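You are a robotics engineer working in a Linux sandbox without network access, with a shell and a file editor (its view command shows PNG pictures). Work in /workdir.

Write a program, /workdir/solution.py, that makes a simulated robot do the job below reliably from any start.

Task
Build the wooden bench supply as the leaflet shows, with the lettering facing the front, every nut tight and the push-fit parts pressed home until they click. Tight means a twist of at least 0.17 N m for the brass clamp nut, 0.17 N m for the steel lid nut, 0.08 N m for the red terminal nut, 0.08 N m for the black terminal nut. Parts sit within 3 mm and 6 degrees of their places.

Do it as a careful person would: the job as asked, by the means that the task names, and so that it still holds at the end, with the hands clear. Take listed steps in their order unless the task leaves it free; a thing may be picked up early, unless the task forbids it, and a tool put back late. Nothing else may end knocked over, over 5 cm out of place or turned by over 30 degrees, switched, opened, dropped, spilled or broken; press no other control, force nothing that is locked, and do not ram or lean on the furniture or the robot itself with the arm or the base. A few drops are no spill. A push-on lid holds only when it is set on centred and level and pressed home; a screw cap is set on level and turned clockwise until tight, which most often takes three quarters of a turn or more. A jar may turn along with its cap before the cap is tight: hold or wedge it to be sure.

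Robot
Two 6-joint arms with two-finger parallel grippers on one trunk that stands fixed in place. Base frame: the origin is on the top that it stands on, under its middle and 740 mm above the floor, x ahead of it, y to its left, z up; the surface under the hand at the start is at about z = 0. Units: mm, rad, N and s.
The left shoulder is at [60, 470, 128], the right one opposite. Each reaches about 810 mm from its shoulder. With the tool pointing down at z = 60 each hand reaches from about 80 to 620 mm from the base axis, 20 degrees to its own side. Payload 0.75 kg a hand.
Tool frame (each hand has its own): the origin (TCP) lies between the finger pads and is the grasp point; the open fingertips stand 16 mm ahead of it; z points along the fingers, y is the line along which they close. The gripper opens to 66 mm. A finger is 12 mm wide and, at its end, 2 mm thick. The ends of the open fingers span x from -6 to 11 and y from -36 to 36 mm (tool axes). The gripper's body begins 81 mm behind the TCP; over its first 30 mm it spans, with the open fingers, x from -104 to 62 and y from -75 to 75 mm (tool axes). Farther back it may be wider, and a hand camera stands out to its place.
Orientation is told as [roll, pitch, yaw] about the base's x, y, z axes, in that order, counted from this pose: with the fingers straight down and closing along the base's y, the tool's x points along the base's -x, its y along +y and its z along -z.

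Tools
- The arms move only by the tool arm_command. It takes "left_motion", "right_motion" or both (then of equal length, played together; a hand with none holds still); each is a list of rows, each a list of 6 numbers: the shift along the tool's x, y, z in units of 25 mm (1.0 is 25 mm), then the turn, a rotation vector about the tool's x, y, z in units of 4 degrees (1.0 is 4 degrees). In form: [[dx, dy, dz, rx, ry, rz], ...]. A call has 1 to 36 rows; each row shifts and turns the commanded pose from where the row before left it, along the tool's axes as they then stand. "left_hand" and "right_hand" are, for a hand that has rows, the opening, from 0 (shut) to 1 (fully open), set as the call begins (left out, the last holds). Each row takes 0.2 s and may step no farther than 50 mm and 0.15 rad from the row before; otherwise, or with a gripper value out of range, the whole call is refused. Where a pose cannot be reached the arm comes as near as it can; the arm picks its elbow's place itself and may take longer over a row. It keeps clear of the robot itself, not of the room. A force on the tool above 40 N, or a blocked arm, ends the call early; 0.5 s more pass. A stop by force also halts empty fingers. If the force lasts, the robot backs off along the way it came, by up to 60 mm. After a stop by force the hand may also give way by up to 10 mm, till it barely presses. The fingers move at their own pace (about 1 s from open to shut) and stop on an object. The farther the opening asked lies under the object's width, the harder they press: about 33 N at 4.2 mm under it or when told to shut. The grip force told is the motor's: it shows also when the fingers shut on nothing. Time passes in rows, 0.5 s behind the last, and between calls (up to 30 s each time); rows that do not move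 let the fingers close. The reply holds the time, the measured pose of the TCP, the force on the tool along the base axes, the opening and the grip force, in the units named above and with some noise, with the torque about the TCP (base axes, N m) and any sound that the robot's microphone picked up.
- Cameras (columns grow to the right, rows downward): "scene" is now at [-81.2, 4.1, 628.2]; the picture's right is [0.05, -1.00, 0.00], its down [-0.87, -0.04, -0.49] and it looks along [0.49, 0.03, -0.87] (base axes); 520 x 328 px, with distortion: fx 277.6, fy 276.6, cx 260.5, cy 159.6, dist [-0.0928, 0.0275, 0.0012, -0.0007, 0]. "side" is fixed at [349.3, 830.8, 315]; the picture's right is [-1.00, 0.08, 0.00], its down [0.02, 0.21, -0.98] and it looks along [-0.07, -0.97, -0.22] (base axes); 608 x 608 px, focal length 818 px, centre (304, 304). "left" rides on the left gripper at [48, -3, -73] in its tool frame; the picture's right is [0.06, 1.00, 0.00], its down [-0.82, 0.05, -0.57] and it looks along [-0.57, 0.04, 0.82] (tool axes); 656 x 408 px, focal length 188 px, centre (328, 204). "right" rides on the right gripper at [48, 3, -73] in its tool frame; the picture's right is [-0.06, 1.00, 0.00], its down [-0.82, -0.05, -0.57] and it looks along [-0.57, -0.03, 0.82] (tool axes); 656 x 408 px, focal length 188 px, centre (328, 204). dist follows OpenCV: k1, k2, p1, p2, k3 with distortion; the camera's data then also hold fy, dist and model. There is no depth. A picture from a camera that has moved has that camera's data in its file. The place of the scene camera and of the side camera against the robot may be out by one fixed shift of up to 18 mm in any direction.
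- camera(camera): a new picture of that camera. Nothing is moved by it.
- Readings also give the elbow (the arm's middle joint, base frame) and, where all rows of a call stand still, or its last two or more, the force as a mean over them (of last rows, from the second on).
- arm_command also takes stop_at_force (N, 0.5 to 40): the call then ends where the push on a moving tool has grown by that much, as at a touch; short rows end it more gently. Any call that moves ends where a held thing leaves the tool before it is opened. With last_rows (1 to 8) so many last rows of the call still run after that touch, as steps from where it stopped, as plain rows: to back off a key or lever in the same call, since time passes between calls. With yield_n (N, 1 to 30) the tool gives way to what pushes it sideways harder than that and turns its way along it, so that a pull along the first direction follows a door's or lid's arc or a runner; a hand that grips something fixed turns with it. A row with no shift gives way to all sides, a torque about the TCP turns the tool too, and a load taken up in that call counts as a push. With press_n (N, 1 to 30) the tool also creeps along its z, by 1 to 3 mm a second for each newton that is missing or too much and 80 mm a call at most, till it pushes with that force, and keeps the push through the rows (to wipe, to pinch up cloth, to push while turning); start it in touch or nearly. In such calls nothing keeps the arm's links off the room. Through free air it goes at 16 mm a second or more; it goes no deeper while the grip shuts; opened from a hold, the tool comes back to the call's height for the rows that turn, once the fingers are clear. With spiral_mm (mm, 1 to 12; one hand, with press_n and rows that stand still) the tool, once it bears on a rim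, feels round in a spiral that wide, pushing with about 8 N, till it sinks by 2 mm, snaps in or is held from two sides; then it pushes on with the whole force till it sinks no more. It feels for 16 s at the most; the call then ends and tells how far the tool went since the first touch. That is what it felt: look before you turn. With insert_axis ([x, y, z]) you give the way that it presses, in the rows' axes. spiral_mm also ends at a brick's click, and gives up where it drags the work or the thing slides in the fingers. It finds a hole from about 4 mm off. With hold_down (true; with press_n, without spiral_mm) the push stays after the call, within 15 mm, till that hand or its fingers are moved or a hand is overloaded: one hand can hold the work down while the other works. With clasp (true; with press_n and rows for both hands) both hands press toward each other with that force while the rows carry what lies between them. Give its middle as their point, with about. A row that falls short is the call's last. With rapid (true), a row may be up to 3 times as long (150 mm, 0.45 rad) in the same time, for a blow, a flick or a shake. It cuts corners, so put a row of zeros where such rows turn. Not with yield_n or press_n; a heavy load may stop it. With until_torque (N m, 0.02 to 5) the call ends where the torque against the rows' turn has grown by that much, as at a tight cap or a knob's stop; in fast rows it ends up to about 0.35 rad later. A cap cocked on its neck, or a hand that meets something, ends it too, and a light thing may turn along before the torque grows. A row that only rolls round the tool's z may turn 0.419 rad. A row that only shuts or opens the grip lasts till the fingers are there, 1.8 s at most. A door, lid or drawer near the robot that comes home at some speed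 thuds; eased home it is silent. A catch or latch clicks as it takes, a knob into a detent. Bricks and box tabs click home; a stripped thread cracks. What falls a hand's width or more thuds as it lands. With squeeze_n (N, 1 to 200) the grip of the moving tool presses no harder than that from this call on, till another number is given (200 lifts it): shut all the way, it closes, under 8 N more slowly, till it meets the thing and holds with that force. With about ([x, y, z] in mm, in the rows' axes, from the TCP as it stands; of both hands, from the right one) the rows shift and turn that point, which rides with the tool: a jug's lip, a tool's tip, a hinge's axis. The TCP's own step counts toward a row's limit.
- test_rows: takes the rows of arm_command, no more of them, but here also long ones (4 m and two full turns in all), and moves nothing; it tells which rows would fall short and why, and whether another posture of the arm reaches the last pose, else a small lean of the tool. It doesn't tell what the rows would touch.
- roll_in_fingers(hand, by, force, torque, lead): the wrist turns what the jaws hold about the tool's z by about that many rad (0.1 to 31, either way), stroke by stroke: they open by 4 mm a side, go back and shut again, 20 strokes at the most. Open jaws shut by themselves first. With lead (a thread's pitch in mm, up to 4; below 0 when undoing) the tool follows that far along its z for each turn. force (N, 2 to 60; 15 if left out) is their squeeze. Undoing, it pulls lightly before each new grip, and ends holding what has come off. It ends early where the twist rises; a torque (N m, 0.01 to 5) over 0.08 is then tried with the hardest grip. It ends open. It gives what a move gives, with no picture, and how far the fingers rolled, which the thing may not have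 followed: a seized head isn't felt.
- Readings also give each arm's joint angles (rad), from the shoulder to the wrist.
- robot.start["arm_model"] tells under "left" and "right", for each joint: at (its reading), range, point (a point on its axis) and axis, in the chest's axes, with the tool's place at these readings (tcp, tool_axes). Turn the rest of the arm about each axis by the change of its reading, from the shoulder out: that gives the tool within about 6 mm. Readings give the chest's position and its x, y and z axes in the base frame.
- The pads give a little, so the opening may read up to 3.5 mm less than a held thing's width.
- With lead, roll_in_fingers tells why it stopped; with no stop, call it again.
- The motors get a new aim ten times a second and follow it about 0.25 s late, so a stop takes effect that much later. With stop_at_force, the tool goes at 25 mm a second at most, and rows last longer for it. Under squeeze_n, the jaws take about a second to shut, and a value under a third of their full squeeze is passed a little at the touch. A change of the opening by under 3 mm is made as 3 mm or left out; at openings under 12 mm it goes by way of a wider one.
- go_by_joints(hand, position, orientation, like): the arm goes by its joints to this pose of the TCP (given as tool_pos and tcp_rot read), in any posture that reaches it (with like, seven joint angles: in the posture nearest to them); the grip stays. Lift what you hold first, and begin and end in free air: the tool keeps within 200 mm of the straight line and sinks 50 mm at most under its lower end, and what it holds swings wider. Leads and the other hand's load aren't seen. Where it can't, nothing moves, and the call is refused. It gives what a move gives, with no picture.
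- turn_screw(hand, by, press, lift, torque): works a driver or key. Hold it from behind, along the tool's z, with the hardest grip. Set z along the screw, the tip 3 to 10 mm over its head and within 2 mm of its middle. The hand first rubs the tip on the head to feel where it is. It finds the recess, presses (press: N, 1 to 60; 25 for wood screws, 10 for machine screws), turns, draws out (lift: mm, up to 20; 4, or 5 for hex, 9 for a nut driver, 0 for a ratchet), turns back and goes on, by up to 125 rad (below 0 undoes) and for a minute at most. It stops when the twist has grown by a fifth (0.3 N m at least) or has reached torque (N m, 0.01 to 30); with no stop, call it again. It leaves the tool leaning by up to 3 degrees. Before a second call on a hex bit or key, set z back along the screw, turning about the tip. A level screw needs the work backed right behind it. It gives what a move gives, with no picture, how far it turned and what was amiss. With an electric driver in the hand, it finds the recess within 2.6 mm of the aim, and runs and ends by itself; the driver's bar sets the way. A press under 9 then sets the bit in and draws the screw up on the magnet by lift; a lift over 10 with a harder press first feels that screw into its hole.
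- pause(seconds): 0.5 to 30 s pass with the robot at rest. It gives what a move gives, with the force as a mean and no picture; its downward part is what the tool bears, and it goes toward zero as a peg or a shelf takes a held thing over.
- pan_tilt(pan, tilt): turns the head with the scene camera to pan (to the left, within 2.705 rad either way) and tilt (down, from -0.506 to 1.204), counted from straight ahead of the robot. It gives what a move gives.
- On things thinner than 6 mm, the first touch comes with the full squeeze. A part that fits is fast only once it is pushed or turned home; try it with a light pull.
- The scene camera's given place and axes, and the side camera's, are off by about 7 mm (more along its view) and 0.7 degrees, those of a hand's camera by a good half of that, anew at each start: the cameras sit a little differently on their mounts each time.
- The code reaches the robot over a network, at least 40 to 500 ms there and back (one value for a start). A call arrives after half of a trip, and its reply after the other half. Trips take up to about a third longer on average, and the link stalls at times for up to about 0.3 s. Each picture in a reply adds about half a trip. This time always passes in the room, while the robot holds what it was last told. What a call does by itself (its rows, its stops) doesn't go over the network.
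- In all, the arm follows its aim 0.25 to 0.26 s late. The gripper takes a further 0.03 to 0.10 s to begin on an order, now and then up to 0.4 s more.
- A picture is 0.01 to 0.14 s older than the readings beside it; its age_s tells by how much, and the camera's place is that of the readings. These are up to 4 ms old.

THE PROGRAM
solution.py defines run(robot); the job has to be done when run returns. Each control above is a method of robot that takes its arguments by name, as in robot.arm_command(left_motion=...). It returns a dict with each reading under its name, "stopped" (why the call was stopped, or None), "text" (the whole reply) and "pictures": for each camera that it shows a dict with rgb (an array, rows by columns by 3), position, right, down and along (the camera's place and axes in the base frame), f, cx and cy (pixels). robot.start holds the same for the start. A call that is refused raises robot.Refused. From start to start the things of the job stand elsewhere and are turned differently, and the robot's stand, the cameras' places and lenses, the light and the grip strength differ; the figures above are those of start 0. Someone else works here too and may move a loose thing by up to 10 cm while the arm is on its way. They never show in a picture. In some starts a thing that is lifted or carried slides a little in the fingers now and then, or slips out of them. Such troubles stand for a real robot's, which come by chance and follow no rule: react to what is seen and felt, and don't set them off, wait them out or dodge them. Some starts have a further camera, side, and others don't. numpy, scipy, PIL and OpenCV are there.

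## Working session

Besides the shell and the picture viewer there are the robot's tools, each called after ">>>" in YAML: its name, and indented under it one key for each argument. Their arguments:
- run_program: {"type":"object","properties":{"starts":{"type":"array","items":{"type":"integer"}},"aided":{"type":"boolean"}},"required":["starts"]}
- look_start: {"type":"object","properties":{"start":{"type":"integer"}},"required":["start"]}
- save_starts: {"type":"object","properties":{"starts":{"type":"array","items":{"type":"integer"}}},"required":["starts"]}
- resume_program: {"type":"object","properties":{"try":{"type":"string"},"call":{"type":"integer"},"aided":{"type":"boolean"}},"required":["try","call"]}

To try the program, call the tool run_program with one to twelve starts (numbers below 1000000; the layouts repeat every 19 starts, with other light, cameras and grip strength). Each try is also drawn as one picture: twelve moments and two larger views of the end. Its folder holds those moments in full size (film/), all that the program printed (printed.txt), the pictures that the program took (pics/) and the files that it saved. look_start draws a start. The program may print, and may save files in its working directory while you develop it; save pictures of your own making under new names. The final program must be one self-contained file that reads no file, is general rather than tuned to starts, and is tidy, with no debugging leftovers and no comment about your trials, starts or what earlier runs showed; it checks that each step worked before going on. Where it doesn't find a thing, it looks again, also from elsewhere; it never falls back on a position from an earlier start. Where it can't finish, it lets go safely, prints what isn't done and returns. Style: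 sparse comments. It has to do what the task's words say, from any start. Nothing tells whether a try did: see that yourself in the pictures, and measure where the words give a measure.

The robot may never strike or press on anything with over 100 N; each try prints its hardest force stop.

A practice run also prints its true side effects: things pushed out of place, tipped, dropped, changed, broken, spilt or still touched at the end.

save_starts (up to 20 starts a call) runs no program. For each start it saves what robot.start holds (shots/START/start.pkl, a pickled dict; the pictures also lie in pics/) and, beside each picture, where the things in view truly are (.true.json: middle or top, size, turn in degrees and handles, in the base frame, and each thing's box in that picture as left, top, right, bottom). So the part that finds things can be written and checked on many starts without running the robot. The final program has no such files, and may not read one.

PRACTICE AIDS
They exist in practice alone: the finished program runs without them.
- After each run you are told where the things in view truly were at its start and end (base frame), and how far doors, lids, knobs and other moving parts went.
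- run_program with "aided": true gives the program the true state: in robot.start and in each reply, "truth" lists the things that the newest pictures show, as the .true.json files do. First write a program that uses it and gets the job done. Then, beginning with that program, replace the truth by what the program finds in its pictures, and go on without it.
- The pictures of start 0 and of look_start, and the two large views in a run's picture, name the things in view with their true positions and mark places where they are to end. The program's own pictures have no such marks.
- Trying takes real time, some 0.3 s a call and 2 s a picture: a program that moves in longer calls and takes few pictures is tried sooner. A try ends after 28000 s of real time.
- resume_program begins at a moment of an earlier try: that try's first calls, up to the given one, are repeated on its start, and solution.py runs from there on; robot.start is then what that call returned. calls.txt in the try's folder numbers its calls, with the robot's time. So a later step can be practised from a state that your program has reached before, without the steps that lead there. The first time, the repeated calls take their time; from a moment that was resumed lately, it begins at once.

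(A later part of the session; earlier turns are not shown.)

```bash
cd /workdir && cat src/d_view.py src/e_models.py
```

```text
# ---------------------------------------------------------------- pictures and pose fitting

class View:
    """A picture with its pinhole camera; pose takes camera axes to the world."""

    def __init__(self, picture, gains=(1, 1, 1)):
        rgb = np.ascontiguousarray(picture['rgb'])
        self.f, self.centre = float(picture['f']), np.array([picture['cx'], picture['cy']], float) - 0.5
        if np.any(picture.get('dist', 0)):
            K = np.array([[self.f, 0, self.centre[0]], [0, picture.get('fy', self.f), self.centre[1]], [0, 0, 1]])
            square = K.copy()
            square[1, 1] = self.f
            rgb = cv2.undistort(rgb, K, np.array(picture['dist'], float), None, square)
        self.rgb = rgb
        self.balance(gains)
        u, _, vt = np.linalg.svd(np.c_[picture['right'], picture['down'], picture['along']])
        self.pose = frame(picture['position'], u @ vt)
        self.size = np.array(rgb.shape[1::-1])
        self.blind = np.zeros(rgb.shape[:2], np.uint8)

    def balance(self, gains):
        """Scales the channels, but leaves white what is burnt out."""
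        levels = np.arange(256)
        curves = [np.clip(np.maximum(levels * gain, 255 - 4 * (255 - levels)), 0, 255) for gain in gains]
        self.rgb = cv2.LUT(self.rgb, np.dstack(curves).round().astype(np.uint8))

    def pixels(self, points):
        """Pixels of points given in camera axes."""
        return points[..., :2] / np.maximum(points[..., 2:], 1e-3) * self.f + self.centre

    def project(self, points):
        return self.pixels(apply(inv(self.pose), points))

    def rays(self, uv):
        uv = np.asarray(uv, float)
        return np.concatenate([(uv - self.centre) / self.f, np.ones_like(uv[..., :1])], -1)

    def on_level(self, uv, z=0.0):
        d = self.rays(uv) @ self.pose[:3, :3].T
        return self.pose[:3, 3] + d * (z - self.pose[2, 3]) / np.minimum(d[..., 2:], -1e-3)

    def sample(self, uv):
        grid = np.float32(uv).reshape(len(uv), -1, 2)
        out = cv2.remap(self.rgb, grid, None, cv2.INTER_LINEAR, borderMode=cv2.BORDER_REPLICATE)
        return np.float32(out).reshape(*uv.shape[:-1], 3)

    def hide(self, things):
        coarse = np.mgrid[2:self.size[1]:4, 2:self.size[0]:4][::-1]
        hit = cast_all(self, things, coarse.reshape(2, -1).T)[3].reshape(coarse.shape[1:]) >= 0
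        hit = cv2.dilate(hit.astype(np.uint8), np.ones((3, 3)))
        self.blind = cv2.resize(hit, self.blind.shape[::-1], interpolation=cv2.INTER_NEAREST)

    def sees(self, uv):
        inside = np.all((uv > 1) & (uv < self.size - 2), -1)
        ij = np.clip(np.rint(uv), 0, self.size - 1).astype(int)
        return inside & (self.blind[ij[..., 1], ij[..., 0]] == 0)


@functools.lru_cache(None)
def colour_table():
    """For each material and colour, 0..1: how near the colour is to the material's range of looks."""
    seen = (np.mgrid[:64, :64, :64].reshape(3, -1).T * 4 + 1.5).astype(np.float32)
    table = []
    for looks, spread in LOOKS:
        least = np.inf
        for a, b in zip(looks, looks[1:]):
            off = seen - a - np.clip((seen - a) @ (b - a) / ((b - a) @ (b - a)), 0, 1)[:, None] * (b - a)
            least = np.minimum(least, off.var(1) * 3 + 0.6 * off.mean(1) ** 2)
        table.append(1 / (1 + (least / (spread * (9 + 0.065 * norm(seen, axis=1))) ** 2) ** 2))
    return np.float32(table)


def likeness(seen, material):
    return colour_table()[material, (seen / 4).astype(int) @ (64 * 64, 64, 1)]


def cast_all(view, things, uv):
    """Depth, colour, normal and index of the nearest of some (shape, pose) at each pixel."""
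    n = len(uv)
    depth, colour, normal, which = np.full(n, np.inf), np.full(n, -1), np.zeros((n, 3)), np.full(n, -1)
    rays = view.rays(uv)
    for k, (shape, T) in enumerate(things):
        C = inv(T) @ view.pose
        d, face = shape.cast(C[:3, 3], rays @ C[:3, :3].T)
        hit = d < depth
        depth[hit], which[hit] = d[hit], k
        colour[hit], normal[hit] = shape.colour[face[hit]], shape.normal[face[hit]] @ T[:3, :3].T
    return depth, colour, normal, which


class Outline:
    """Points along those edges of a shape that a view should show, with the colours beside them."""

    def __init__(self, view, shape, T, others=(), spacing=2.5):
        self.view, self.strict = view, 0.8 * shape.matt
        C = inv(view.pose) @ T
        facing = (shape.normal @ inv(C)[:3, 3] > shape.offset)[shape.faces]
        ends = apply(C, shape.ends)
        edge = np.flatnonzero(np.where(shape.smooth, facing.sum(1) == 1, facing.any(1)) & (ends[..., 2].max(1) > 15))
        length = norm(ends[edge, 1] - ends[edge, 0], axis=1) * view.f / np.maximum(ends[edge, :, 2].mean(1), 50)
        reach = np.cumsum(length)
        at = np.arange(spacing / 2, reach[-1] if len(reach) else 0, spacing)
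        k = np.searchsorted(reach, at)
        self.edge, self.part = edge[k], (1 - (reach[k] - at) / length[k])[:, None]
        self.points = self.on(shape)
        q = apply(C, self.points)
        uv = view.pixels(q)
        tangent = view.pixels(q + 1e-3 * (ends[self.edge, 1] - ends[self.edge, 0])) - uv
        self.across = tangent[:, ::-1] * (1, -1) / (norm(tangent, axis=1)[:, None] + 1e-12)
        keep = view.sees(uv) & (q[:, 2] > 15)
        self.select(keep)
        uv, z = uv[keep], q[keep, 2]
        sides = cast_all(view, [(shape, T), *others], np.r_[uv - 0.06 * self.across, uv + 0.06 * self.across])
        depth, colour, normal, which = (v.reshape(2, len(uv), *v.shape[1:]) for v in sides)
        flush = (normal[0] * normal[1]).sum(1) > 0.8
        same = colour[0] == colour[1]
        joined = depth.max(0) < z + 1.0
        self.colours, self.known = colour.T, np.isfinite(depth).T
        self.weight = shape.edge_weight[self.edge] * np.where(same & self.known.all(1), 0.6, 1.0)
        hidden = same & self.known.all(1) if shape.matt else flush & same & joined
        self.select((depth.min(0) > z - 0.8) & (which == 0).any(0) & ~hidden)

    def on(self, shape):
        return shape.ends[self.edge, 0] * (1 - self.part) + shape.ends[self.edge, 1] * self.part

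    def select(self, keep):
        for name, value in list(vars(self).items()):
            if isinstance(value, np.ndarray):
                setattr(self, name, value[keep])

    def scan(self, T, span):
        """How much each place across each edge, within span pixels, looks like that edge."""
        view = self.view
        self.uv = view.project(apply(T, self.points))
        s = np.arange(-2 * span - 4, 2 * span + 5) / 2
        line = self.uv[:, None] + s[:, None] * self.across[:, None]
        along = (self.across[:, ::-1] * (1, -1))[:, None]
        seen = (view.sample(line - along) + view.sample(line) + view.sample(line + along)) / 3
        step = norm(seen[:, 4:-2] - seen[:, 2:-4], axis=2)
        before, after = seen[:, :-6], seen[:, 6:]
        fits = 1.0
        for k, (own, other) in enumerate(((before, after), (after, before))):
            colour, known = self.colours[:, k, None], self.known[:, k, None]
            fits = fits * np.where(known, 0.15 + 0.85 * likeness(own, colour), 1.0)
            crossed = known & (self.colours[:, :1] != self.colours[:, 1:])
            fits = fits * np.where(crossed, 1 - 0.4 * np.clip(likeness(other, colour) - likeness(own, colour), 0, 1), 1)
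            fits = fits * np.where(crossed, 1 - self.strict * likeness(other, colour), 1)
        a, b, c = step[:, :-2], step[:, 1:-1], step[:, 2:]
        peak = (b >= a) & (b > c) & view.sees(line[:, 4:-4])
        self.offsets = s[4:-4] + 0.25 * (a - c) / np.minimum(a - 2 * b + c, -1e-6) * peak
        b = b / (seen[:, 4:-4].mean(2) + 25)
        self.match = peak * fits[:, 1:-1] * b ** 2 / (b ** 2 + 0.09 ** 2) * (0.6 + 0.4 * b / ((b * peak).max(1)[:, None] + 1e-6))

    def pull(self, T, sigma):
        """Each point's distance to its likeliest edge, a weight, and the distance's change with the pose."""
        view = self.view
        world = apply(T, self.points)
        q = apply(inv(view.pose), world)
        moved = ((view.pixels(q) - self.uv) * self.across).sum(1)
        off = self.offsets - moved[:, None]
        vote = self.match * np.exp(-0.5 * (off / sigma) ** 2)
        total = vote.sum(1)
        slope = np.c_[self.across, -(self.across * q[:, :2]).sum(1) / q[:, 2]] * (view.f / q[:, 2:])
        slope = slope @ view.pose[:3, :3].T
        self.support = vote.max(1)
        return (vote * off).sum(1) / (total + 1e-9), self.weight * total / (total + 0.15), \
            np.c_[slope, np.cross(world - T[:3, 3], slope)]


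def belief(mm, degrees, axes=np.eye(3)):
    """A pose's precision matrix, from its spreads along and about some axes."""
    A = np.kron(np.eye(2), axes[:3, :3])
    return A @ np.diag(1 / np.r_[np.broadcast_to(mm, 3), np.broadcast_to(degrees, 3) * DEG] ** 2.0) @ A.T


class Fit:
    """The pose at which a shape's edges best match one or more views."""

    def __init__(self, shape, views, guess, prior, others=(), spans=(6, 3, 2), anchor=None, spacing=2.5):
        anchor = guess if anchor is None else anchor
        T, self.precision, self.score, self.count = guess, prior, 0.0, 0
        for span in spans:
            outlines = [Outline(v, shape, T, others, spacing) for v in views]
            self.outlines = outlines = [o for o in outlines if len(o.points) > 3]
            if not outlines:
                break
            for o in outlines:
                o.scan(T, span)
            for sigma in np.geomspace(0.5 * span, max(0.2 * span, 0.5), 6):
                off, weight, J = (np.concatenate(v) for v in zip(*(o.pull(T, sigma) for o in outlines)))
                weight = weight / (1.0 + 0.3 * sigma ** 2)
                self.precision = J.T @ (J * weight[:, None]) + prior
                T = nudge(T, np.linalg.solve(self.precision, J.T @ (off * weight) + prior @ gap6(T, anchor)))
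        for o in self.outlines:
            o.pull(T, 0.7)
            self.count += o.weight.sum()
            self.score += o.support @ o.weight
        self.score /= max(self.count, 10)
        self.pose = T
# ---------------------------------------------------------------- the kit, in mm and rgb

LOOKS = []


def material(*looks, spread=1.0):
    """A material by its colours from shade to glare; a single colour stands for a matt one."""
    looks = np.float32(looks)
    LOOKS.append((looks if len(looks) > 1 else looks * np.float32([[0.45], [1], [1.45]]), spread))
    return len(LOOKS) - 1


MAT_COLOUR = (120, 150, 130)
MAT, PINE = material(MAT_COLOUR, spread=0.5), material((182, 136, 90))
FOAM, CREAM = material((70, 71, 76), spread=0.65), material((190, 180, 152))
WOOD = material((55, 34, 21), (150, 103, 70), (232, 144, 100))
BLACK = material((14, 15, 14), (48, 48, 49), (86, 86, 86), spread=0.8)
WHITE = material((78, 80, 78), (205, 202, 197), (255, 255, 255), spread=0.7)
STEEL = material((90, 102, 97), (58, 70, 65), (60, 61, 65), (112, 112, 118), (191, 190, 197), (255, 255, 255), spread=0.65)
BRASS = material((62, 58, 24), (165, 128, 55), (218, 172, 75), (255, 222, 105), (255, 255, 160), (255, 255, 255), (208, 216, 150),
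                 (180, 168, 85))
COPPER = material((50, 30, 11), (111, 62, 32), (165, 93, 50), (238, 156, 96))
RED = material((65, 20, 17), (185, 50, 45), (250, 66, 60), (250, 105, 98))
BLUE = material((18, 35, 66), (38, 66, 124), (59, 101, 196), (95, 132, 235))
NAVY = material((18, 23, 40), (38, 43, 70), (52, 57, 96), (95, 102, 135))
GREEN = material((22, 66, 42), (44, 116, 77), (82, 152, 112), (130, 195, 158))
HOLE = material((14, 9, 5), (45, 38, 26), (100, 88, 72))
DISPLAY = material((38, 20, 22), (70, 42, 43), (130, 68, 66))
SIDES = (-1, 1)


@functools.lru_cache(None)
def fingers(gap):
    knee = rectangle(-18.0, 17.2, 4.7, 23.2)
    one = [prism(knee, -29, 16.5, BLACK, rectangle(-1.3, 8.9, 0, 0.9)),
           prism(rectangle(-27.2, 17, 7.3, 27), -54, -29, BLACK, knee),
           rod(15.5, -51.5, 13, -27.5, -6, BLACK, weight=0).moved(spin(X, 90)),
           box(-21, 20.5, 6, 27, -79, -54, BLACK, weight=0)]
    one = [s.moved(shift(y=gap / 2)) for s in one]
    return Shape(one + [s.moved(np.diag([1.0, -1, 1, 1])) for s in one], matt=True)


@functools.lru_cache(None)
def gripper_body():
    s = [box(x, x + 11, -78, 78, -105, -79, BLACK) for x in range(-22, 22, 11)]
    s += [box(x, x + 14, -21, 21, -100, -72, BLACK) for x in range(22, 64, 14)]
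    s += [box(x, x + 11, -35, 35, -140, -100, BLACK) for x in range(-110, 22, 11)]
    return Shape(s + [box(-25, 25, -30, 30, -215, -140, BLACK)])


def post(x, y, r, z0, z1, colour=STEEL, tip=1.0):
    return [rod(x, y, r, z0, z1 - 3 * tip, colour, n=12), rod(x, y, r, z1 - 3 * tip, z1, colour, top=r - tip, n=12)]


def case_solids():
    s = [box(-75, 75, -85, 85, 4, 12, WOOD), box(-60, 60, -70, 70, 0, 4, BLACK, weight=0), rod(0, 42, 27, 12, 13, BLACK, n=32),
         rod(0, 42, 7, 13, 30, WHITE), rod(0, 42, 2.6, 30, 57, STEEL, n=12)]
    for k in SIDES:
        s += [box(70 * k, 75 * k, -85, 85, 12, 72, WOOD), box(66 * k, 70 * k, -77.2, 77.2, 12, 72, WOOD),
              rod(54 * k, 62, 3.6, 12, 70.5, BRASS, n=12), *post(54 * k, 62, 2.5, 70.5, 92.3)]
        s += [box(66 * k, 70 * k, 80.8 * j, 85 * j, 12, 72, WOOD) for j in SIDES]
        s += [rod(46 * k, y, 3.5, 12, 21, WHITE, n=12) for y in (-24, -48)] + [rod(46 * k, 12 * k - 36, 1.6, 21, 27, STEEL, n=8, weight=0)]
    return s


def lid_solids():
    s, x = [], -75
    for x0, x1, half in ((-58.1, -13.2, 13.1), (-2.1, 18.15, 6.1), (37.2, 50.5, 9.5)):
        s += [box(x, x0, -85, 85, -4, 0, WOOD), box(x0, x1, -85, -12 - half, -4, 0, WOOD), box(x0, x1, half - 12, 85, -4, 0, WOOD)]
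        x = x1
    s += [box(x, 75, -85, 85, -4, 0, WOOD), box(-29.5, 29.5, 28.75, 40.25, 17, 27, PINE)]
    for k in SIDES:
        s += [decal(circle(54 * k, 62, 2.7, 12), 0, HOLE), box(20.4 * k, 29.5 * k, 29.5, 39.5, 0, 17, PINE)]
    for x, colour in ((-48, RED), (-8, BLACK)):
        s += [rod(x, -58, 8.7, 0, 3.8, colour), rod(x, -58, 2.3, -7, 13.5, BRASS, n=12)]
    return s + [rod(44, -58, 5, 0, 2, STEEL, n=12), rod(44, -58, 2.5, 2, 13.5, STEEL, n=12)]


def board_solids():
    a = np.linspace(-36, 36, 5) * DEG
    s = [box(-52, 52, -21, 21, -1.6, 0, GREEN), box(-4.8, 4.8, -18.7, -3.3, 0, 14, BLUE), box(-4.7, 4.7, 5.3, 16.8, 0, 4.9, BLACK),
         decal(np.r_[[(-22, 0)], np.c_[-22 - 15.3 * np.cos(a), 15.3 * np.sin(a)]], 0, WHITE)]
    s += [decal(circle(46 * k, 12 * k, 2.1, 10), 0, HOLE, weight=0.5) for k in SIDES]
    return s + [decal(circle(x, 0, 1, 8), 0, HOLE, 2, weight=0.5) for x in (-27, -17, 11, 37)]


def sink_solids():
    s = [box(-16, 16, -4, 0, 0, 30, STEEL), box(-5, 5, -8.5, -4, 3, 17, BLACK, weight=0.3)]
    s += [box(7.6 * k - 0.8, 7.6 * k + 0.8, 0, 8.7, 0, 30, STEEL) for k in range(-2, 3)]
    return s + [rod(13 * k, 0, 0.8, -5, 0, STEEL, n=8) for k in SIDES]


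def capacitor_solids():
    s = [rod(0, 0, 11, 0, 30, NAVY, n=24), decal(circle(0, 0, 8.6), 30, STEEL), box(-11.1, -10, -3, 3, 3.5, 29.5, WHITE)]
    return s + [rod(5 * k, 0, 0.8, -5, 0, STEEL, n=8) for k in SIDES]


def plug_solids(cap, body, colour):
    """A part that clicks into the lid; cap and body are half width, half depth and height."""
    (a, b, high), (c, d, low) = cap, body
    return [box(-a, a, -b, b, 0, high, colour), box(-c, c, -d, d, 1.2 - low, 0, BLACK),
            prism(rectangle(1.2 - c, c - 1.2, 1.2 - d, d - 1.2), -low, 1.2 - low, BLACK, rectangle(-c, c, -d, d))]


def switch_solids():
    rocker = np.array(rectangle(-6, 6, -9, 9))
    return plug_solids((8, 11, 7.8), (6.3, 9.5, 12), RED) + [Solid(np.c_[rocker, [7] * 4], np.c_[rocker, (8.2, 8.2, 12, 12)], RED)]


def voltmeter_solids():
    return plug_solids((24.3, 14.9, 8.7), (22.2, 13, 14), BLACK) + [
        decal(rectangle(-21, 21, -10, 10), 8.7, DISPLAY, weight=0.3), decal(rectangle(-21.1, 21.1, -14.1, -11.05), 8.7, WHITE)]


def nut_solids(r, foot, height, colour):
    return [rod(0, 0, 0.55 * r, 0, foot, colour, weight=0), rod(0, 0, r, foot, height, colour), decal(circle(0, 0, 2.65, 12), height, HOLE)]


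def transformer_solids():
    return [rod(0, 0, 25, 0, 3.3, COPPER, top=28.3, n=28), rod(0, 0, 28.3, 3.3, 25.9, COPPER, n=28),
            rod(0, 0, 28.3, 25.9, 30, COPPER, top=24.7, n=28), decal(circle(0, 0, 10.3), 30, HOLE, weight=0.7)]


def disc_solids():
    return [rod(0, 0, 21.6, 0, 2.2, STEEL, n=28), rod(0, 0, 9.6, 2.2, 4, STEEL, weight=0.5), decal(circle(0, 0, 3.1, 12), 4, HOLE)]


def rack_solids():
    s = [box(-57.3, 57.3, -179, 60, 0, 6, PINE), box(-57, 2, -238, -179, 0, 6, PINE), box(-47.7, 47.7, -146.6, -122.7, 6, 16, FOAM),
         rod(-28, -209, 10, 6, 16, PINE, weight=0)]
    for k in SIDES:
        s += [box(27 * k, 36 * k, -76.6, -43, 6, 18, PINE)] + [box(-42.5, 42.5, y + 1.7 * k, y + 9 * k, 6, 22, PINE) for y in (0, 45)]
    return s


def stand_solids():
    """The robot's own camera post and arm bases."""
    mast = Solid(np.c_[circle(0, 0, 24), [110] * 20], np.c_[circle(-170, 0, 24), [620] * 20], BLACK)
    return [mast, rod(0, 0, 50, 0, 45, BLACK), rod(0, 0, 36, 45, 110, BLACK),
            *(rod(60, 470 * k, r, 0, z, BLACK) for k in SIDES for r, z in ((108, 14), (75, 170)))]
```

```bash
cd /workdir && cat src/f_find.py src/g_arm.py src/h_calib.py
```

```text
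# ---------------------------------------------------------------- searching from above

AREA = (-30, 700, -560, 560)


class Mosaic:
    """Views blended into one picture of a level plane; rows run along x, columns along y."""

    def __init__(self, views, level, area=AREA, step=2.0):
        self.corner, self.step = np.array([area[0], area[2]], float), step
        x, y = np.mgrid[area[0]:area[1]:step, area[2]:area[3]:step]
        points = np.dstack([x, y, np.full_like(x, level)]).astype(np.float32)
        total, weights = np.zeros_like(points), np.full(x.shape, 1e-12, np.float32)
        for view in views:
            q = (points - view.pose[:3, 3].astype(np.float32)) @ view.pose[:3, :3].astype(np.float32)
            uv = view.pixels(q)
            height = view.pose[2, 3] - level
            weight = (height ** 2 / (q ** 2).sum(-1)) ** 8 * (200 / height) ** 4 * view.sees(uv)
            total += view.sample(uv) * weight[..., None]
            weights += weight
        self.rgb, self.seen = total / weights[..., None], weights > 1e-7
        self.maps = {}

    def like(self, colour):
        if colour not in self.maps:
            self.maps[colour] = np.where(self.seen, likeness(self.rgb, colour), 0.3).astype(np.float32)
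        return self.maps[colour]

    def shows(self, colour):
        """Where a material may be, which is never where the mat is."""
        return (1 - 0.9 * self.like(MAT)) * (0.7 * self.like(colour) + 0.3 * (1 - self.like(PINE)))

    def search(self, shape, rest, yaws, count=3):
        """The best (score, pose) for a shape that lies in the pose rest, shifted and turned."""
        n = int(shape.radius / self.step) + 5
        grid = np.mgrid[-n:n + 1, -n:n + 1].reshape(2, -1).T * self.step
        best, turn = np.full(self.seen.shape, -np.inf, np.float32), np.zeros(self.seen.shape)
        shown = {colour: self.shows(colour) for colour in np.unique(shape.colour)}
        for yaw in yaws:
            T = inv(spin(Z, yaw) @ rest)
            face = shape.cast(apply(T, (0, 0, 3000)), np.c_[grid, np.full(len(grid), -3000)] @ T[:3, :3].T)[1]
            face = face.reshape(2 * n + 1, -1)
            inside = face >= 0
            rim = cv2.dilate(inside.astype(np.uint8), np.ones((7, 7))) > cv2.dilate(inside.astype(np.uint8), np.ones((3, 3)))
            score, total = 0.0, 0.0
            for colour in np.unique(shape.colour[face[inside]]):
                mask = inside & (shape.colour[face] == colour)
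                share = mask.sum() / inside.sum()
                kernel = mask / mask.sum() * share ** 0.5 - rim / rim.sum() * share ** 0.5 * 0.7
                score = score + cv2.filter2D(shown[colour], -1, kernel.astype(np.float32))
                total += share ** 0.5
            turn[score / total > best] = yaw
            best = np.maximum(best, score / total)
        found = []
        for _ in range(count):
            i, j = np.unravel_index(best.argmax(), best.shape)
            found.append((float(best[i, j]), shift(*(self.corner + self.step * np.array([i, j]))) @ spin(Z, turn[i, j]) @ rest))
            cv2.circle(best, (int(j), int(i)), int(max(0.6 * shape.radius, 16) / self.step), -np.inf, -1)
        return found


def white_balance(views):
    """Channel gains that give the mat its usual colour."""
    mosaic = Mosaic(views, 0, step=6.0)
    rgb = mosaic.rgb[mosaic.seen]
    green = (rgb[:, 1] > 1.05 * rgb[:, 0]) & (rgb[:, 1] > 0.97 * rgb[:, 2]) & (rgb.min(1) > 50)
    return np.float32(MAT_COLOUR / np.median(rgb[green], 0) if green.sum() > 50 else (1, 1, 1))


def nearest_views(views, point, radius, count):
    """The closest views that show all around a point."""
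    around = point + radius * np.array([0 * X, X, -X, Y, -Y])
    cost = [norm(v.pose[:3, 3] - point) * (3 - 2 * v.sees(v.project(around)).mean()) if v.sees(v.project(point)) else np.inf
            for v in views]
    return [views[k] for k in np.argsort(cost)[:count] if cost[k] < np.inf]


def colour_match(views, shape, T, others):
    """How much better a shape explains the colours within its outline than their background does, and those around it."""
    inside, around = [np.zeros((0, 2))], []
    for view in views:
        uv = view.project(apply(T, shape.corners))
        low, high = np.clip([uv.min(0), uv.max(0)], 0, view.size)
        step = max(np.sqrt(np.prod(high - low) / 400), 0.5)
        grid = np.stack(np.meshgrid(*(np.arange(a - 3 - 4 * step, b + 3 + 4 * step, step) for a, b in zip(low, high))), -1)
        uv = grid.reshape(-1, 2)
        depth, colour, _, _ = cast_all(view, [(shape, T)], uv)
        beyond, behind, _, _ = cast_all(view, others, uv)
        away = step * cv2.distanceTransform(np.uint8(colour < 0).reshape(grid.shape[:2]), cv2.DIST_L2, 3).ravel()
        seen, visible = view.sample(uv), view.sees(uv)
        background = likeness(seen, np.maximum(behind, MAT))
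        inside.append(np.c_[likeness(seen, colour) - 0.5 * background, colour][visible & (depth < beyond)])
        own = np.max([likeness(seen, c) for c in np.unique(shape.colour)], 0)
        around += list(np.maximum(background, 1 - own)[visible & (away > 1.5) & (away < 3 + 4 * step)])
    gain, colour = np.vstack(inside).T
    if len(gain) < 20 or not around:
        return 0.0, 0.0
    return np.average(gain, weights=np.bincount(colour.astype(int))[colour.astype(int)] ** -0.4), np.mean(around)


def leaflet_solids(mosaic):
    """A wedge that holds the leaning leaflet, from the white sheet at the far side of the mat."""
    white = np.uint8(mosaic.like(WHITE) > np.maximum(mosaic.like(MAT), 0.4))
    white[:int((440 - mosaic.corner[0]) / mosaic.step)] = 0
    white = cv2.morphologyEx(cv2.morphologyEx(white, cv2.MORPH_CLOSE, np.ones((5, 5))), cv2.MORPH_OPEN, np.ones((9, 9)))
    _, label, stats, _ = cv2.connectedComponentsWithStats(white)
    wide = np.flatnonzero(stats[1:, cv2.CC_STAT_WIDTH] * mosaic.step > 200) + 1
    points = np.argwhere(np.isin(label, wide)) * mosaic.step + mosaic.corner
    points = points[np.abs(points[:, 1]) < 480]
    x = points[:, 0].min(initial=720)
    y0, y1 = np.percentile(points[points[:, 0] < x + 30, 1], (0, 100)) if len(points) else (-200, 200)
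    return [prism(rectangle(x, x + 200, y0, y1), 0, 300, WHITE, rectangle(x + 150, x + 200, y0, y1))]


def wall_distance(views):
    """How far to the right the mat ends at the wall."""
    mosaic = Mosaic(views, 0, (240, 520, -800, -540), 4.0)
    ends = np.flatnonzero(np.percentile(mosaic.like(MAT), 80, axis=0) < 0.4)
    return 800 - mosaic.step * ends.max(initial=0)
# ---------------------------------------------------------------- driving an arm

FRICTION = np.array([4.0, 12.0, 4.0, 2.0, 1.5, 3.0]) / 1000
STIFFNESS = 230000.0


class Trouble(Exception):
    """A step did not work out."""


class Link:
    """The robot and its newest readings."""

    def __init__(self, robot):
        self.robot, self.reply, self.clicks = robot, robot.start, 0

    def call(self, control, **arguments):
        try:
            self.reply = getattr(self.robot, control)(**arguments)
        except self.robot.Refused as error:
            raise Trouble(f'{control} was refused: {error}')
        self.clicks += 'click' in self.reply['text']
        return self.reply

    def picture(self, camera):
        return self.robot.camera(camera=camera)['pictures'][camera]


class Arm:
    """One arm. Its poses are true ones: the readings plus the calibrated joint offsets."""

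    def __init__(self, link, hand):
        self.link, self.hand = link, hand
        self.offsets, self.mount, self.gains = np.zeros(6), np.eye(4), np.ones(3)
        self.camera = inv(self.read_pose()) @ View(link.reply['pictures'][hand]).pose
        self.aim, self.held, self.width = self.reading(), None, 0.0

    def get(self, name):
        return np.array(self.link.reply[f'{self.hand}_{name}'])

    def read_pose(self):
        return frame(self.get('tool_pos'), Rotation.from_euler('xyz', self.get('tcp_rot')).as_matrix() @ DOWN)

    def reading(self):
        q = joints(self.hand, self.read_pose())
        return np.delete(self.get('joint angles'), 2) if q is None else q

    @property
    def q(self):
        return self.reading() + self.offsets

    @property
    def pose(self):
        return forward(self.hand, self.q)

    @property
    def gap(self):
        return self.width if self.held else float(self.get('finger_gap'))

    def solve(self, T):
        if slack(self.hand, T) < -0.2:
            raise Trouble(f'the {self.hand} arm cannot reach {T[:3, 3].round()}')
        return joints(self.hand, T)

    def play(self, aims, **options):
        """Sends the motors through some joint aims, one row each; tells whether nothing stopped them."""
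        aims = np.clip(aims, JOINT_LOW + 0.01, JOINT_HIGH - 0.01)
        aims = [q for a, b in zip([self.aim, *aims], aims) for q in self.leg(a, b, 48.0, 0.145)]
        for k in range(0, len(aims), 36):
            chain = [self.aim, *aims[k:k + 36]]
            poses = [forward(self.hand, q) for q in chain]
            steps = [inv(A) @ B for A, B in zip(poses, poses[1:])]
            rows = [[*(D[:3, 3] / 25), *(rotvec(D) / (4 * DEG))] for D in steps]
            reply = self.link.call('arm_command', **{f'{self.hand}_motion': np.array(rows).tolist()}, **options)
            self.aim = chain[-1]
            if reply['stopped']:
                self.aim = self.reading()
                return False
        return True

    def follow(self, path, free=True, **options):
        """Takes the joints along a path, with each aim ahead by the joint's friction."""
        last, lead, aims = self.q, self.aim - self.reading(), []
        way = np.zeros(6)
        for q in path:
            moves = np.abs(q - last) > 0.0005 + 0.1 * FRICTION
            way, last = np.where(moves, np.sign(q - last), way), np.where(moves, q, last)
            aims.append(last - self.offsets + np.where(way == 0, lead, way * FRICTION))
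        done = self.play(aims + aims[-1:], **options)
        if done and free:
            lead = self.aim - self.reading()
            self.aim -= np.where(way == 0, lead - np.clip(lead, -FRICTION, FRICTION), 0.8 * (lead - way * FRICTION))
        return done

    def leg(self, start, goal, mm, rad):
        """Joint angles from start to goal, in steps that shift and turn the tool by no more than this."""
        count, excess = 1, 1.0
        while excess >= 1:
            count = int(np.ceil(count * excess))
            path = np.linspace(start, goal, count + 1)
            frames = [forward(self.hand, q) for q in path]
            steps = np.array([gap6(A, B) for A, B in zip(frames, frames[1:])])
            excess = max(norm(steps[:, :3], axis=1).max() / mm, norm(steps[:, 3:], axis=1).max() / rad,
                         np.abs(path[1] - path[0]).max() / (1.2 * rad)) + 1e-6
        return list(path[1:])

    def joint_path(self, poses, pace):
        goals = [self.solve(T) for T in poses]
        return [q for a, b in zip([self.q, *goals], goals) for q in self.leg(a, b, pace, 0.12)]

    def move(self, *poses, pace=36.0, **options):
        """Goes through some poses, resting at each so that no corner is cut."""
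        goals, path = [self.solve(T) for T in poses], []
        for a, b in zip([self.q, *goals], goals):
            path += [a, a][:len(path)] + self.leg(a, b, pace, 0.12)
        return self.follow(path, **options)

    def line(self, T, pace=8.0, **options):
        start = self.pose
        way = gap6(start, T)
        count = int(max(norm(way[:3]) / pace, norm(way[3:]) / 0.1)) + 1
        return self.follow([self.solve(nudge(start, way * (k + 1) / count)) for k in range(count)], **options)

    def fine_step(self, T, point):
        """The step of the shoulder and the wrist that brings a point of the tool and its heading to pose T."""
        spot, q, which = shift(*point), self.q, [1, 3, 4, 5]
        for _ in range(2):
            here, J = forward(self.hand, q), jacobian(self.hand, q)[:, which]
            J = np.r_[J[:3] + np.cross(J[3:].T, here[:3, :3] @ point).T, J[5:]]
            q[which] += np.linalg.solve(J, gap6(here @ spot, T @ spot)[[0, 1, 2, 5]])
        return q - self.q, -1 / J[2, 0]

    def close_in(self, T, point=(0, 0, 12), above=0.0, within=0.4, tries=6):
        """Comes down to some height over a pose, on the arc along which the shoulder alone reaches it."""
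        q = self.solve(T)
        per_mm = self.fine_step(T, point)[1] * np.eye(6)[1]
        for _ in range(3):
            self.follow(self.leg(self.q, q - per_mm * (above + 5), 4.0, 0.1))
            if np.abs(self.fine_step(T, point)[0][3:5]).max() < 0.015:
                break
        for k in range(tries):
            step = self.fine_step(T, point)[0] - per_mm * above
            aside, high = 215 * norm(step[3:5]), step[1] / per_mm[1]
            if aside < within * (1 + 0.1 * k) and -1.2 < high < 0.8:
                break
            step[1] *= not -1.2 < high < 0.8
            self.follow([self.q + step])
        return 215 * norm(self.fine_step(T, point)[0][3:5])

    def dip(self, mm, newtons=0.0, wiggle=0.0, gap=None):
        """Lowers the tool by the shoulder alone, and on by what makes it push, while the wrist circles by some mm."""
        J = jacobian(self.hand, self.q)
        lever = -J[2, 1]
        step = np.eye(6)[1] * (mm / lever + newtons * lever / STIFFNESS)
        path = [self.q + step * k for k in np.linspace(0, 1, min(int(abs(step[1] * lever) / 2), 6) + 2)[1:]]
        for k in range(1, 28 * (wiggle > 0)):
            aside = wiggle * min(k / 14, 1, (27 - k) / 3) * np.array([np.cos(k * 0.9), np.sin(k * 0.9)])
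            path.append(self.q + step + np.r_[0, 0, 0, np.linalg.solve(J[:2, 3:5], aside), 0])
        if gap is None:
            return self.follow(path, free=False)
        return self.follow([self.q] + path, free=False, **{f'{self.hand}_hand': gap / 66})

    def relax(self):
        """Takes back whatever the motors push with."""
        self.play([self.reading() + np.clip(self.aim - self.reading(), -0.3 * FRICTION, 0.3 * FRICTION)] * 2)

    def roll(self, to, pace=0.4, gap=None, **options):
        """Sets the grip, then turns the last joint alone to a clockwise angle; tells whether nothing stopped it."""
        way = to - SIDE[self.hand] * self.aim[5]
        count = min(int(abs(way) / pace) + 1, 34)
        rows = [[0, 0, 0, 0, 0, way / count / (4 * DEG)]] * count
        if gap is not None:
            rows, options[f'{self.hand}_hand'] = [[0] * 6] * 2 + rows, gap / 66
        stopped = self.link.call('arm_command', **{f'{self.hand}_motion': rows}, **options)['stopped']
        self.aim = self.reading() if stopped else np.r_[self.aim[:5], SIDE[self.hand] * to]
        return not stopped

    @property
    def rolled(self):
        return SIDE[self.hand] * self.reading()[5]

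    @property
    def twist(self):
        """The clockwise torque that the last joint gives."""
        return -self.get('wrist_torque') @ self.read_pose()[:3, 2]

    def grip(self, gap, **options):
        self.play([self.aim], **{f'{self.hand}_hand': float(np.clip(gap / 66, 0, 1))}, **options)
        return float(self.get('finger_gap'))

    def look(self):
        view = View(self.link.picture(self.hand), self.gains)
        view.arm, view.gap = self, round(self.gap * 2) / 2
        view.reading = joints(self.hand, view.pose @ inv(self.camera))
        return self.locate(view)

    def locate(self, view):
        """Places a view by the present calibration and marks the fingers in it."""
        view.tool = forward(self.hand, view.reading + self.offsets)
        view.pose = view.tool @ self.mount @ self.camera
        view.hide([(fingers(view.gap), view.tool)])
        return view
# ---------------------------------------------------------------- calibration

CASE_VIEWS = [(280, 25, 0, 0), (230, 15, 0, -70), (275, 35, 20, -110), (260, 40, -20, -40), (215, 10, 0, 20),
              (260, 45, 15, 50), (240, 15, -20, 100), (250, 25, 20, 130), (230, 30, -15, 0)]


def eye_pose(hand, target, distance, outward, sideways, turn):
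    """A tool pose whose camera sees a point just beyond the fingertips."""
    sight = unit([-0.35, 0, 0.94])
    R = rot(Z * heading(target - shoulder(hand)) * DEG) @ rot(-Y * outward * DEG) @ rot(X * SIDE[hand] * sideways * DEG)
    R = R @ rot(Z * SIDE[hand] * turn * DEG) @ DOWN @ lean(sight, Z)
    return within_reach(hand, frame(target - R @ (sight * distance + (48, 0, -73)), R))


def whiten(precision, mm, degrees):
    """Weights for a fitted pose's error, allowing for what the fit does not model."""
    return np.linalg.cholesky(np.linalg.inv(4 * np.linalg.inv(precision) + np.linalg.inv(belief(mm, degrees)))).T


class Calibration:
    """Finds an arm's joint offsets and its camera's mount from views of its fingers and of the case."""

    SPREAD = np.array([0.025, 0.01, 0.01, 0.05, 0.035, 0.06, 4, 4, 4, 0.006, 0.006, 0.006])

    def __init__(self, arms, shape, pose):
        self.arms, self.shape = arms, shape
        self.x = np.r_[np.zeros(12 * len(arms)), pose[:2, 3], heading(pose[:3, 0])]
        self.first = self.x.copy()
        self.fingers, self.sightings = [], []

    @property
    def case(self):
        return shift(*self.x[-3:-1]) @ spin(Z, self.x[-1])

    def errors(self, x):
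        case, each = shift(*x[-3:-1]) @ spin(Z, x[-1]), x[:-3].reshape(-1, 12)
        mounts = [nudge(np.eye(4), v[6:]) for v in each]
        out = [(x - self.first) / np.r_[np.tile(self.SPREAD, len(each)), 30, 30, 3]]
        out += [W @ gap6(np.eye(4), mounts[k] @ T) for k, T, W in self.fingers]
        out += [W @ gap6(case, forward(self.arms[k].hand, q + each[k, :6]) @ mounts[k] @ T) for k, q, T, W in self.sightings]
        return np.concatenate(out)

    def solve(self):
        scale = np.r_[np.tile(self.SPREAD, len(self.arms)), 5, 5, 1]
        self.x = least_squares(self.errors, self.x, loss='soft_l1', x_scale=scale, ftol=1e-4).x
        for arm, v in zip(self.arms, self.x[:-3].reshape(-1, 12)):
            arm.offsets, arm.mount = v[:6], nudge(np.eye(4), v[6:])

    def see_fingers(self, arm):
        fits = []
        for gap in (12, 38, 66):
            arm.grip(gap)
            view = arm.look()
            view.pose, view.blind = arm.camera, 0 * view.blind
            tries = [Fit(fingers(view.gap), [view], shift(*d), belief(4, 0.5), spans=(12, 6, 3, 2), anchor=np.eye(4))
                     for d in (0 * Z, 5 * X, -5 * X, 5 * Y, -5 * Y)]
            fits += [f for f in [max(tries, key=lambda f: f.score)] if f.score > 0.6]
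        if fits:
            precision = sum(f.precision for f in fits)
            mean = np.linalg.solve(precision, sum(f.precision @ gap6(np.eye(4), f.pose) for f in fits))
            self.fingers.append((self.arms.index(arm), nudge(np.eye(4), mean), whiten(precision, 0.5, 0.2)))
            self.solve()

    def see_case(self, view):
        fit = Fit(self.shape, [view], self.case, belief(15, 5), spans=(8, 4, 2))
        if fit.score < 0.45:
            x, y, yaw = self.x[-3:]
            mosaic = Mosaic([view], 20, (x - 190, x + 190, y - 190, y + 190), 3.0)
            guess = mosaic.search(self.shape, np.eye(4), yaw + np.arange(-16, 17, 4), 1)[0][1]
            tries = [Fit(self.shape, [view], guess @ shift(z=dz), belief(15, 5), spans=(12, 8, 4, 2)) for dz in (0, -12, 12)]
            fit = max(fit, *tries, key=lambda f: f.score)
        if fit.score > 0.38:
            seen = view.arm.camera @ inv(view.pose) @ fit.pose
            self.sightings.append((self.arms.index(view.arm), view.reading, seen, whiten(fit.precision, 0.5, 0.15)))
            self.solve()

    def sound(self):
        """Whether enough views of each arm agree."""
        misfit = np.abs(self.errors(self.x)[len(self.x) + 6 * len(self.fingers):]).reshape(-1, 6).max(1, initial=0)
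        good = [s[0] for s, e in zip(self.sightings, misfit) if e < 4]
        return all(good.count(k) >= 6 for k in range(len(self.arms)))


def home(hand):
    return tool((325, -SIDE[hand] * 420, 205), SIDE[hand] * 20)


def calibrate(link, arms, shape):
    """Calibrates both arms; returns the case's pose and the views that were taken."""
    for arm in arms:
        arm.move(home(arm.hand))
        arm.gains = arm.gains * white_balance([arm.look()])
    for tilt in (1.0, 0.85, 1.15):
        link.call('pan_tilt', pan=0.0, tilt=tilt)
        scene = View(link.picture('scene'))
        scene.balance(white_balance([scene]))
        guesses = Mosaic([scene], 20, step=4.0).search(shape, np.eye(4), range(0, 360, 8), 4)
        fit = max((Fit(shape, [scene], T, belief(10, (1, 1, 5)), spans=(5, 3, 2), spacing=1.5) for _, T in guesses),
                  key=lambda f: f.score)
        if fit.score < 0.25:
            continue
        calibration, views = Calibration(arms, shape, fit.pose), []
        for arm in arms:
            calibration.see_fingers(arm)
            for place in CASE_VIEWS:
                T = eye_pose(arm.hand, apply(calibration.case, (0, 0, 30)), *place)
                if slack(arm.hand, T) > 0:
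                    arm.move(T)
                    views.append(arm.look())
                    calibration.see_case(views[-1])
            arm.move(home(arm.hand))
        if calibration.sound():
            return calibration.case, [view.arm.locate(view) for view in views]
    raise Trouble('the case was not found')
```

```bash
cd /workdir && cat src/i_kit.py src/j_world.py src/j_zfind.py
```

```text
# ---------------------------------------------------------------- the parts and their places

ROUND = [rot(Z * a * DEG) @ Y for a in range(0, 180, 15)]
ANY_TURN = range(0, 360, 15)
UPRIGHT, ON_SIDE, UPSIDE_DOWN = np.eye(4), spin(X, 90), spin(X, 180)


class Thing:
    """A shape with a pose that rides on a parent: another thing, an arm, or none for the table.

    rests: the ways in which it may lie, the usual one first; racked: where the rack may hold it.
    A pinch is (point, closing axes, width).
    """

    def __init__(self, name, solids, pinches=(), rests=(UPRIGHT,), racked=None, rolls=False):
        self.name, self.shape = name, Shape(solids, matt=name == 'transformer')
        self.pinches, self.rests, self.racked, self.rolls = pinches, [self.grounded(T) for T in rests], racked, rolls
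        self.parent, self.local, self.way, self.turns, self.done = None, None, 'set', (0,), False

    @property
    def pose(self):
        return self.local if self.parent is None else self.parent.pose @ self.local

    @pose.setter
    def pose(self, T):
        self.local = T if self.parent is None else inv(self.parent.pose) @ T

    @property
    def middle(self):
        return apply(self.pose, self.shape.middle)

    @property
    def top(self):
        return apply(self.pose, self.shape.corners)[:, 2].max()

    def grounded(self, T):
        """The pose of like tilt in which the thing lies on the table, over the origin."""
        return shift(*-apply(T, self.shape.middle)[:2], -apply(T, self.shape.corners)[:, 2].min()) @ T

    def nearest_rest(self, T):
        """The pose on the table that is most like T."""
        ups = [rest[2, :3] for rest in self.rests] + [T[2, :3] * (1, 1, 0)] * int(self.rolls and abs(T[2, 2]) < 0.7)
        R = lean(T[:3, :3] @ min(ups, key=lambda up: tilt_of(up, T[2, :3])), Z) @ T[:3, :3]
        return shift(*apply(T, self.shape.middle)[:2]) @ self.grounded(frame(R=R))

    def looks_round(self, T):
        return self.turns is ANY_TURN and abs(T[2, 2]) > 0.9

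    def attach(self, parent, local=None):
        self.local = (self.pose if parent is None else inv(parent.pose) @ self.pose) if local is None else local
        self.parent = parent


class Part(Thing):
    """A part with its seat on a host.

    way: how it is fixed; entry: how far above the seat it first meets the host; lead: how much deeper it is surely in;
    turns: the turns that fit; drop: how far above the seat the fingers must let go;
    low: pinches that leave its top free for the other hand; spare: pinches that only serve to carry it.
    """

    def __init__(self, name, solids, host, seat, way, entry, lead, pinches, turns=(0,), low=(), spare=(),
                 torque=0.0, drop=0.0, **more):
        super().__init__(name, solids, pinches, **more)
        self.host, self.seat, self.way, self.entry, self.lead = host, shift(*seat), way, entry, lead
        self.turns, self.turn, self.low, self.spare, self.torque, self.drop = turns, 0, low, spare, torque, drop


def round_part(name, solids, host, seat, way, entry, lead, height, **more):
    width = 2 * max(norm(s.low[:, :2], axis=1).mean() for s in solids) - 0.2
    return Part(name, solids, host, seat, way, entry, lead, [((0, 0, height), ROUND, width)], ANY_TURN,
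                rests=(UPRIGHT, ON_SIDE, UPSIDE_DOWN), rolls=True, **more)


def panel(name, colour, case, y, slot, **more):
    return Part(name, [box(-69.5, 69.5, -1.5, 1.5, 0, 60, colour)], case, (0, y, 12), 'set', 60, 5,
                [((x, 0, 50), [Y], 3) for x in (0, -20, 20)], low=[((x, 0, 48), [Y], 3) for x in (-45, 45)],
                rests=(), racked=shift(0, slot, 6), **more)


def kit():
    """The case and its parts, in the leaflet's order."""
    case = Thing('case', case_solids(), [((70.5 * k, y, 62), [X], 9) for y in (0, -30, 25) for k in SIDES])
    board = Part('board', board_solids(), case, (0, -36, 22.6), 'set', 6, 3, [((0, -11, 8), [X], 9.6), ((0, -11, 10), [Y], 15.4)])
    lid = Part('lid', lid_solids(), case, (0, 0, 76), 'set', 20, 5, [((x, 34.5, 22), [Y], 11.5) for x in (0, -10, 10)])
    parts = [
        round_part('transformer', transformer_solids(), case, (0, 42, 13), 'set', 44, 5, 20),
        round_part('disc', disc_solids(), case, (0, 42, 43), 'set', 14, 4, 3, drop=3.5, racked=shift(-28, -209, 16)),
        round_part('brass nut', nut_solids(11.65, 4.3, 16, BRASS), case, (0, 42, 47), 'screw', 10, 2.5, 10.5, torque=0.17),
        board,
        Part('heat sink', sink_solids(), board, (24, 0, 0), 'push', 5, 1.5, [((0, 2, 23), [X], 32)],
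             low=[((0, 1, 6), [X], 32)], spare=[((0, 3, 15), [Z], 30)], rests=[spin(X, 103), spin(X, -90)]),
        Part('capacitor', capacitor_solids(), board, (-22, 0, 0), 'push', 5, 1.5, [((0, 0, 23), ROUND, 22)],
             low=[((0, 0, 6), ROUND, 22)], rests=[ON_SIDE], rolls=True),
        panel('back panel', BLACK, case, 79, 45, turns=(0, 180)),
        panel('front panel', CREAM, case, -79, 0),
        lid,
        *(round_part('lid nut', nut_solids(10.68, 4, 15, STEEL), lid, (54 * k, 62, 0), 'screw', 16.3, 2.5, 10, torque=0.17)
          for k in SIDES),
        Part('outlet', plug_solids((11.8, 8, 8), (9.9, 6, 12), BLUE), lid, (8, -12, 0), 'push', 12, 4,
             [((0, 0, 6), [Y], 16), ((0, 0, 6), [X], 23.6)], (0, 180), spare=[((0, 3, -2), [Z], 20)],
             rests=[spin(X, 79), UPRIGHT, UPSIDE_DOWN]),
        Part('voltmeter', voltmeter_solids(), lid, (-35.65, -12, 0), 'push', 14, 4, [((0, 0, 6), [Y], 29.8), ((0, 0, 6), [X], 48.6)],
             rests=[UPRIGHT, spin(X, 82), spin(X, -82), UPSIDE_DOWN]),
        Part('switch', switch_solids(), lid, (43.85, -12, 0), 'push', 12, 4, [((0, 0, 6), [Y], 22), ((0, 0, 6), [X], 16)],
             spare=[((3, 0, -1), [Z], 22)], rests=[spin(Y, -82), UPRIGHT, spin(Y, 82)]),
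        round_part('red nut', nut_solids(8.1, 0.1, 13, RED), lid, (-48, -58, 3.8), 'screw', 10, 2.5, 9, torque=0.08),
        round_part('black nut', nut_solids(8.1, 0.1, 13, BLACK), lid, (-8, -58, 3.8), 'screw', 10, 2.5, 9, torque=0.08),
        round_part('knob', [rod(0, 0, 10.85, 0, 17, WHITE)], lid, (44, -58, 2), 'push', 11.5, 2.5, 11)]
    return case, parts
# ---------------------------------------------------------------- clearance and paths

MARGIN = 14.0


@functools.lru_cache(None)
def hand_points(gap):
    """Points on the gripper, and the berth that each one needs."""
    points = np.r_[fingers(gap).skin(3.0), gripper_body().skin(9.0)]
    return points, 0.4 + 0.04 * (16.5 - points[:, 2])


class World:
    """What is known of the things on the table."""

    def __init__(self):
        self.case, self.parts = kit()
        self.rack, self.stand = Thing('rack', rack_solids()), Thing('stand', stand_solids())
        self.stand.pose = np.eye(4)
        self.things = [self.case, *self.parts, self.rack, self.stand]

    def part(self, name):
        return next(part for part in self.parts if part.name == name)

    def add_fixture(self, name, solids):
        self.things.append(Thing(name, solids))
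        self.things[-1].pose = np.eye(4)

    def placed(self, *without):
        """(shape, pose) of every thing whose place is known and that no hand holds."""
        return [(t.shape, t.pose) for t in self.things
                if t.local is not None and t not in without and not isinstance(t.parent, Arm)]

    def near(self, point, reach, *without):
        return [(s, T) for s, T in self.placed(*without) if norm(apply(T, s.middle) - point) < s.radius + reach]

    def support(self, thing, T):
        """How far a thing must rise from pose T to lie on top of the others."""
        points, rise = apply(T, thing.shape.skin(5.0)), 0.0
        sky = points.mean(0) + 3000 * Z
        for shape, P in self.near(points.mean(0), thing.shape.radius, thing):
            depth = shape.cast(apply(inv(P), sky), (points - sky) @ P[:3, :3])[0]
            rise = max(rise, 3000 * (1 - np.percentile(np.minimum(depth, 1), 4)))
        return rise

    @staticmethod
    def rooms(points, berth, obstacles):
        """The spare room between some points and the table and each obstacle."""
        middle = (points.min(0) + points.max(0)) / 2
        reach = norm(points - middle, axis=1).max() + 28
        return np.array([(points[:, 2] - berth).min()] + [
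            (shape.distance(apply(inv(T), points), 28.0) - berth).min()
            for shape, T in obstacles if norm(apply(T, shape.middle) - middle) < reach + shape.radius])

    def hand_rooms(self, T, gap, obstacles, held=None):
        points, berth = hand_points(round(gap))
        if held:
            skin = apply(held.local, held.shape.skin(5.0))
            points, berth = np.r_[points, skin], np.r_[berth, np.full(len(skin), 2.0)]
        return self.rooms(apply(T, points), berth, obstacles)

    def room(self, arm, T, obstacles):
        return self.hand_rooms(T, arm.gap, obstacles, arm.held).min()

    def route(self, arm, goal):
        """Poses that lead an arm to the goal clear of everything; near the ends it may be as close as they are."""
        obstacles, start = self.placed(), arm.pose
        ends = [(T[:3, 3], self.room(arm, T, obstacles)) for T in (start, goal)]
        best, most = [], -np.inf
        for rise in (None, 0, 35, 70, 110, 160):
            level = max(start[2, 3], goal[2, 3]) + (rise or 0)
            via = [] if rise is None else [within_reach(arm.hand, raised(T, level - T[2, 3]))
                                           for T in (start, goal) if level > T[2, 3] + 1]
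            if all(slack(arm.hand, T) > -0.1 for T in via):
                spare = np.inf
                for T in (forward(arm.hand, q) for q in arm.joint_path(via + [goal], 14.0)):
                    needed = min(MARGIN, *(r - 1.5 + 0.5 * norm(T[:2, 3] - p[:2]) for p, r in ends))
                    spare = min(spare, self.room(arm, T, obstacles) - needed)
                    if spare < min(most, 0):
                        break
                if spare > most:
                    best, most = via, spare
                if spare >= 0:
                    break
        return best + [goal]
# ---------------------------------------------------------------- finding things

FOUND = 0.3


class Finder:
    """Finds things in calibrated views, given what the world already knows."""

    def __init__(self, world, views, area=AREA):
        self.world, self.views, self.area = world, views, area
        self.mask()

    def mask(self, *without):
        """Leaves the known things out of the search, but for the rack on which others may lie."""
        self.mosaics, self.masked = {}, [copy.copy(view) for view in self.views]
        for view in self.masked:
            view.hide([(fingers(view.gap), view.tool), *self.world.placed(self.world.rack, *without)])

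    def mosaic(self, level):
        if level not in self.mosaics:
            self.mosaics[level] = Mosaic(self.masked, level, self.area)
        return self.mosaics[level]

    def judge(self, thing, guess, mm=6.0, tilt=3.0):
        """Fits a thing near a guessed pose; returns a score and the pose."""
        middle = apply(guess, thing.shape.middle)
        views = nearest_views(self.views, middle, 0.7 * thing.shape.radius, 4)
        others = self.world.near(middle, thing.shape.radius + 60, thing)
        prior = belief((mm, mm, 2), (tilt, tilt, 0.1 if thing.turns is ANY_TURN else 10))
        fit = Fit(thing.shape, views, guess, prior, others, (mm, 3, 2), spacing=max(1.5, thing.shape.radius / 30))
        inside, around = colour_match(views, thing.shape, fit.pose, others)
        self.last = fit.score, inside, around
        return (fit.score + inside) / 2 * around, fit.pose

    def settle(self, thing, T, turns=(0,), steps=(0 * Z,)):
        """The best fit among poses like T that are turned and shifted, lying on the table or on what is there."""
        middle = apply(T, thing.shape.middle)
        guesses = [shift(*middle + step) @ spin(Z, turn) @ shift(*-middle) @ T for turn in turns for step in steps]
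        rises = [{0.0, self.world.support(thing, guess)} for guess in guesses]
        return max((self.judge(thing, raised(guess, z)) for guess, zs in zip(guesses, rises) for z in zs), key=lambda c: c[0])

    def polish(self, thing, score, T):
        """Looks for a better fit close to a rough one."""
        rest = thing.nearest_rest(T)
        if not thing.looks_round(T):
            turns = (12, -12, 90, -90, 180) if thing.shape.radius < 35 else (4, -4, 180)
            score, T = max((score, T), self.settle(thing, rest, turns), key=lambda c: c[0])
        return max((score, T), self.settle(thing, thing.nearest_rest(T), (0,), 3 * np.array([X, -X, Y, -Y])), key=lambda c: c[0])

    def candidates(self, thing):
        """Some (score, pose) at which a thing may lie."""
        found = []
        if thing.racked is not None and self.world.rack.local is not None:
            found.append(self.judge(thing, self.world.rack.pose @ thing.racked))
        for rest in thing.rests:
            round_one = thing.looks_round(rest)
            yaws = (0,) if round_one else range(0, 360, 6 if thing.shape.radius > 45 else 15)
            level = min(round(apply(rest, thing.shape.middle)[2] / 6) * 6, 12)
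            spots = self.mosaic(level).search(thing.shape, rest, yaws, 9 if round_one else 4)
            found += [self.settle(thing, T, (0, 180)[:len(yaws)]) for score, T in spots if score > 0.3 * spots[0][0]]
        return found

    def assign(self, things):
        """Gives each thing its best place that no likelier one claims."""
        options = [(score, thing, T) for thing in things for score, T in self.candidates(thing)]
        taken = []
        for score, thing, T in sorted(options, key=lambda o: -o[0]):
            middle = apply(T, thing.shape.middle)
            if score > 0.6 * FOUND and thing not in taken and all(norm((middle - t.middle)[:2]) > 16 for t in taken):
                thing.score, T = self.polish(thing, score, T) if thing.rests else (score, T)
                if thing.score > FOUND:
                    thing.attach(None, T)
                    taken.append(thing)

    def find_all(self):
        """Finds whatever is still missing, the large things first."""
        world = self.world
        if world.rack.local is None:
            self.assign([world.rack])
        for least in (100, 50, 28, 0):
            things = [p for p in world.parts if p.local is None and p.shape.radius > least]
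            if things:
                self.mask()
                self.assign(things)
```

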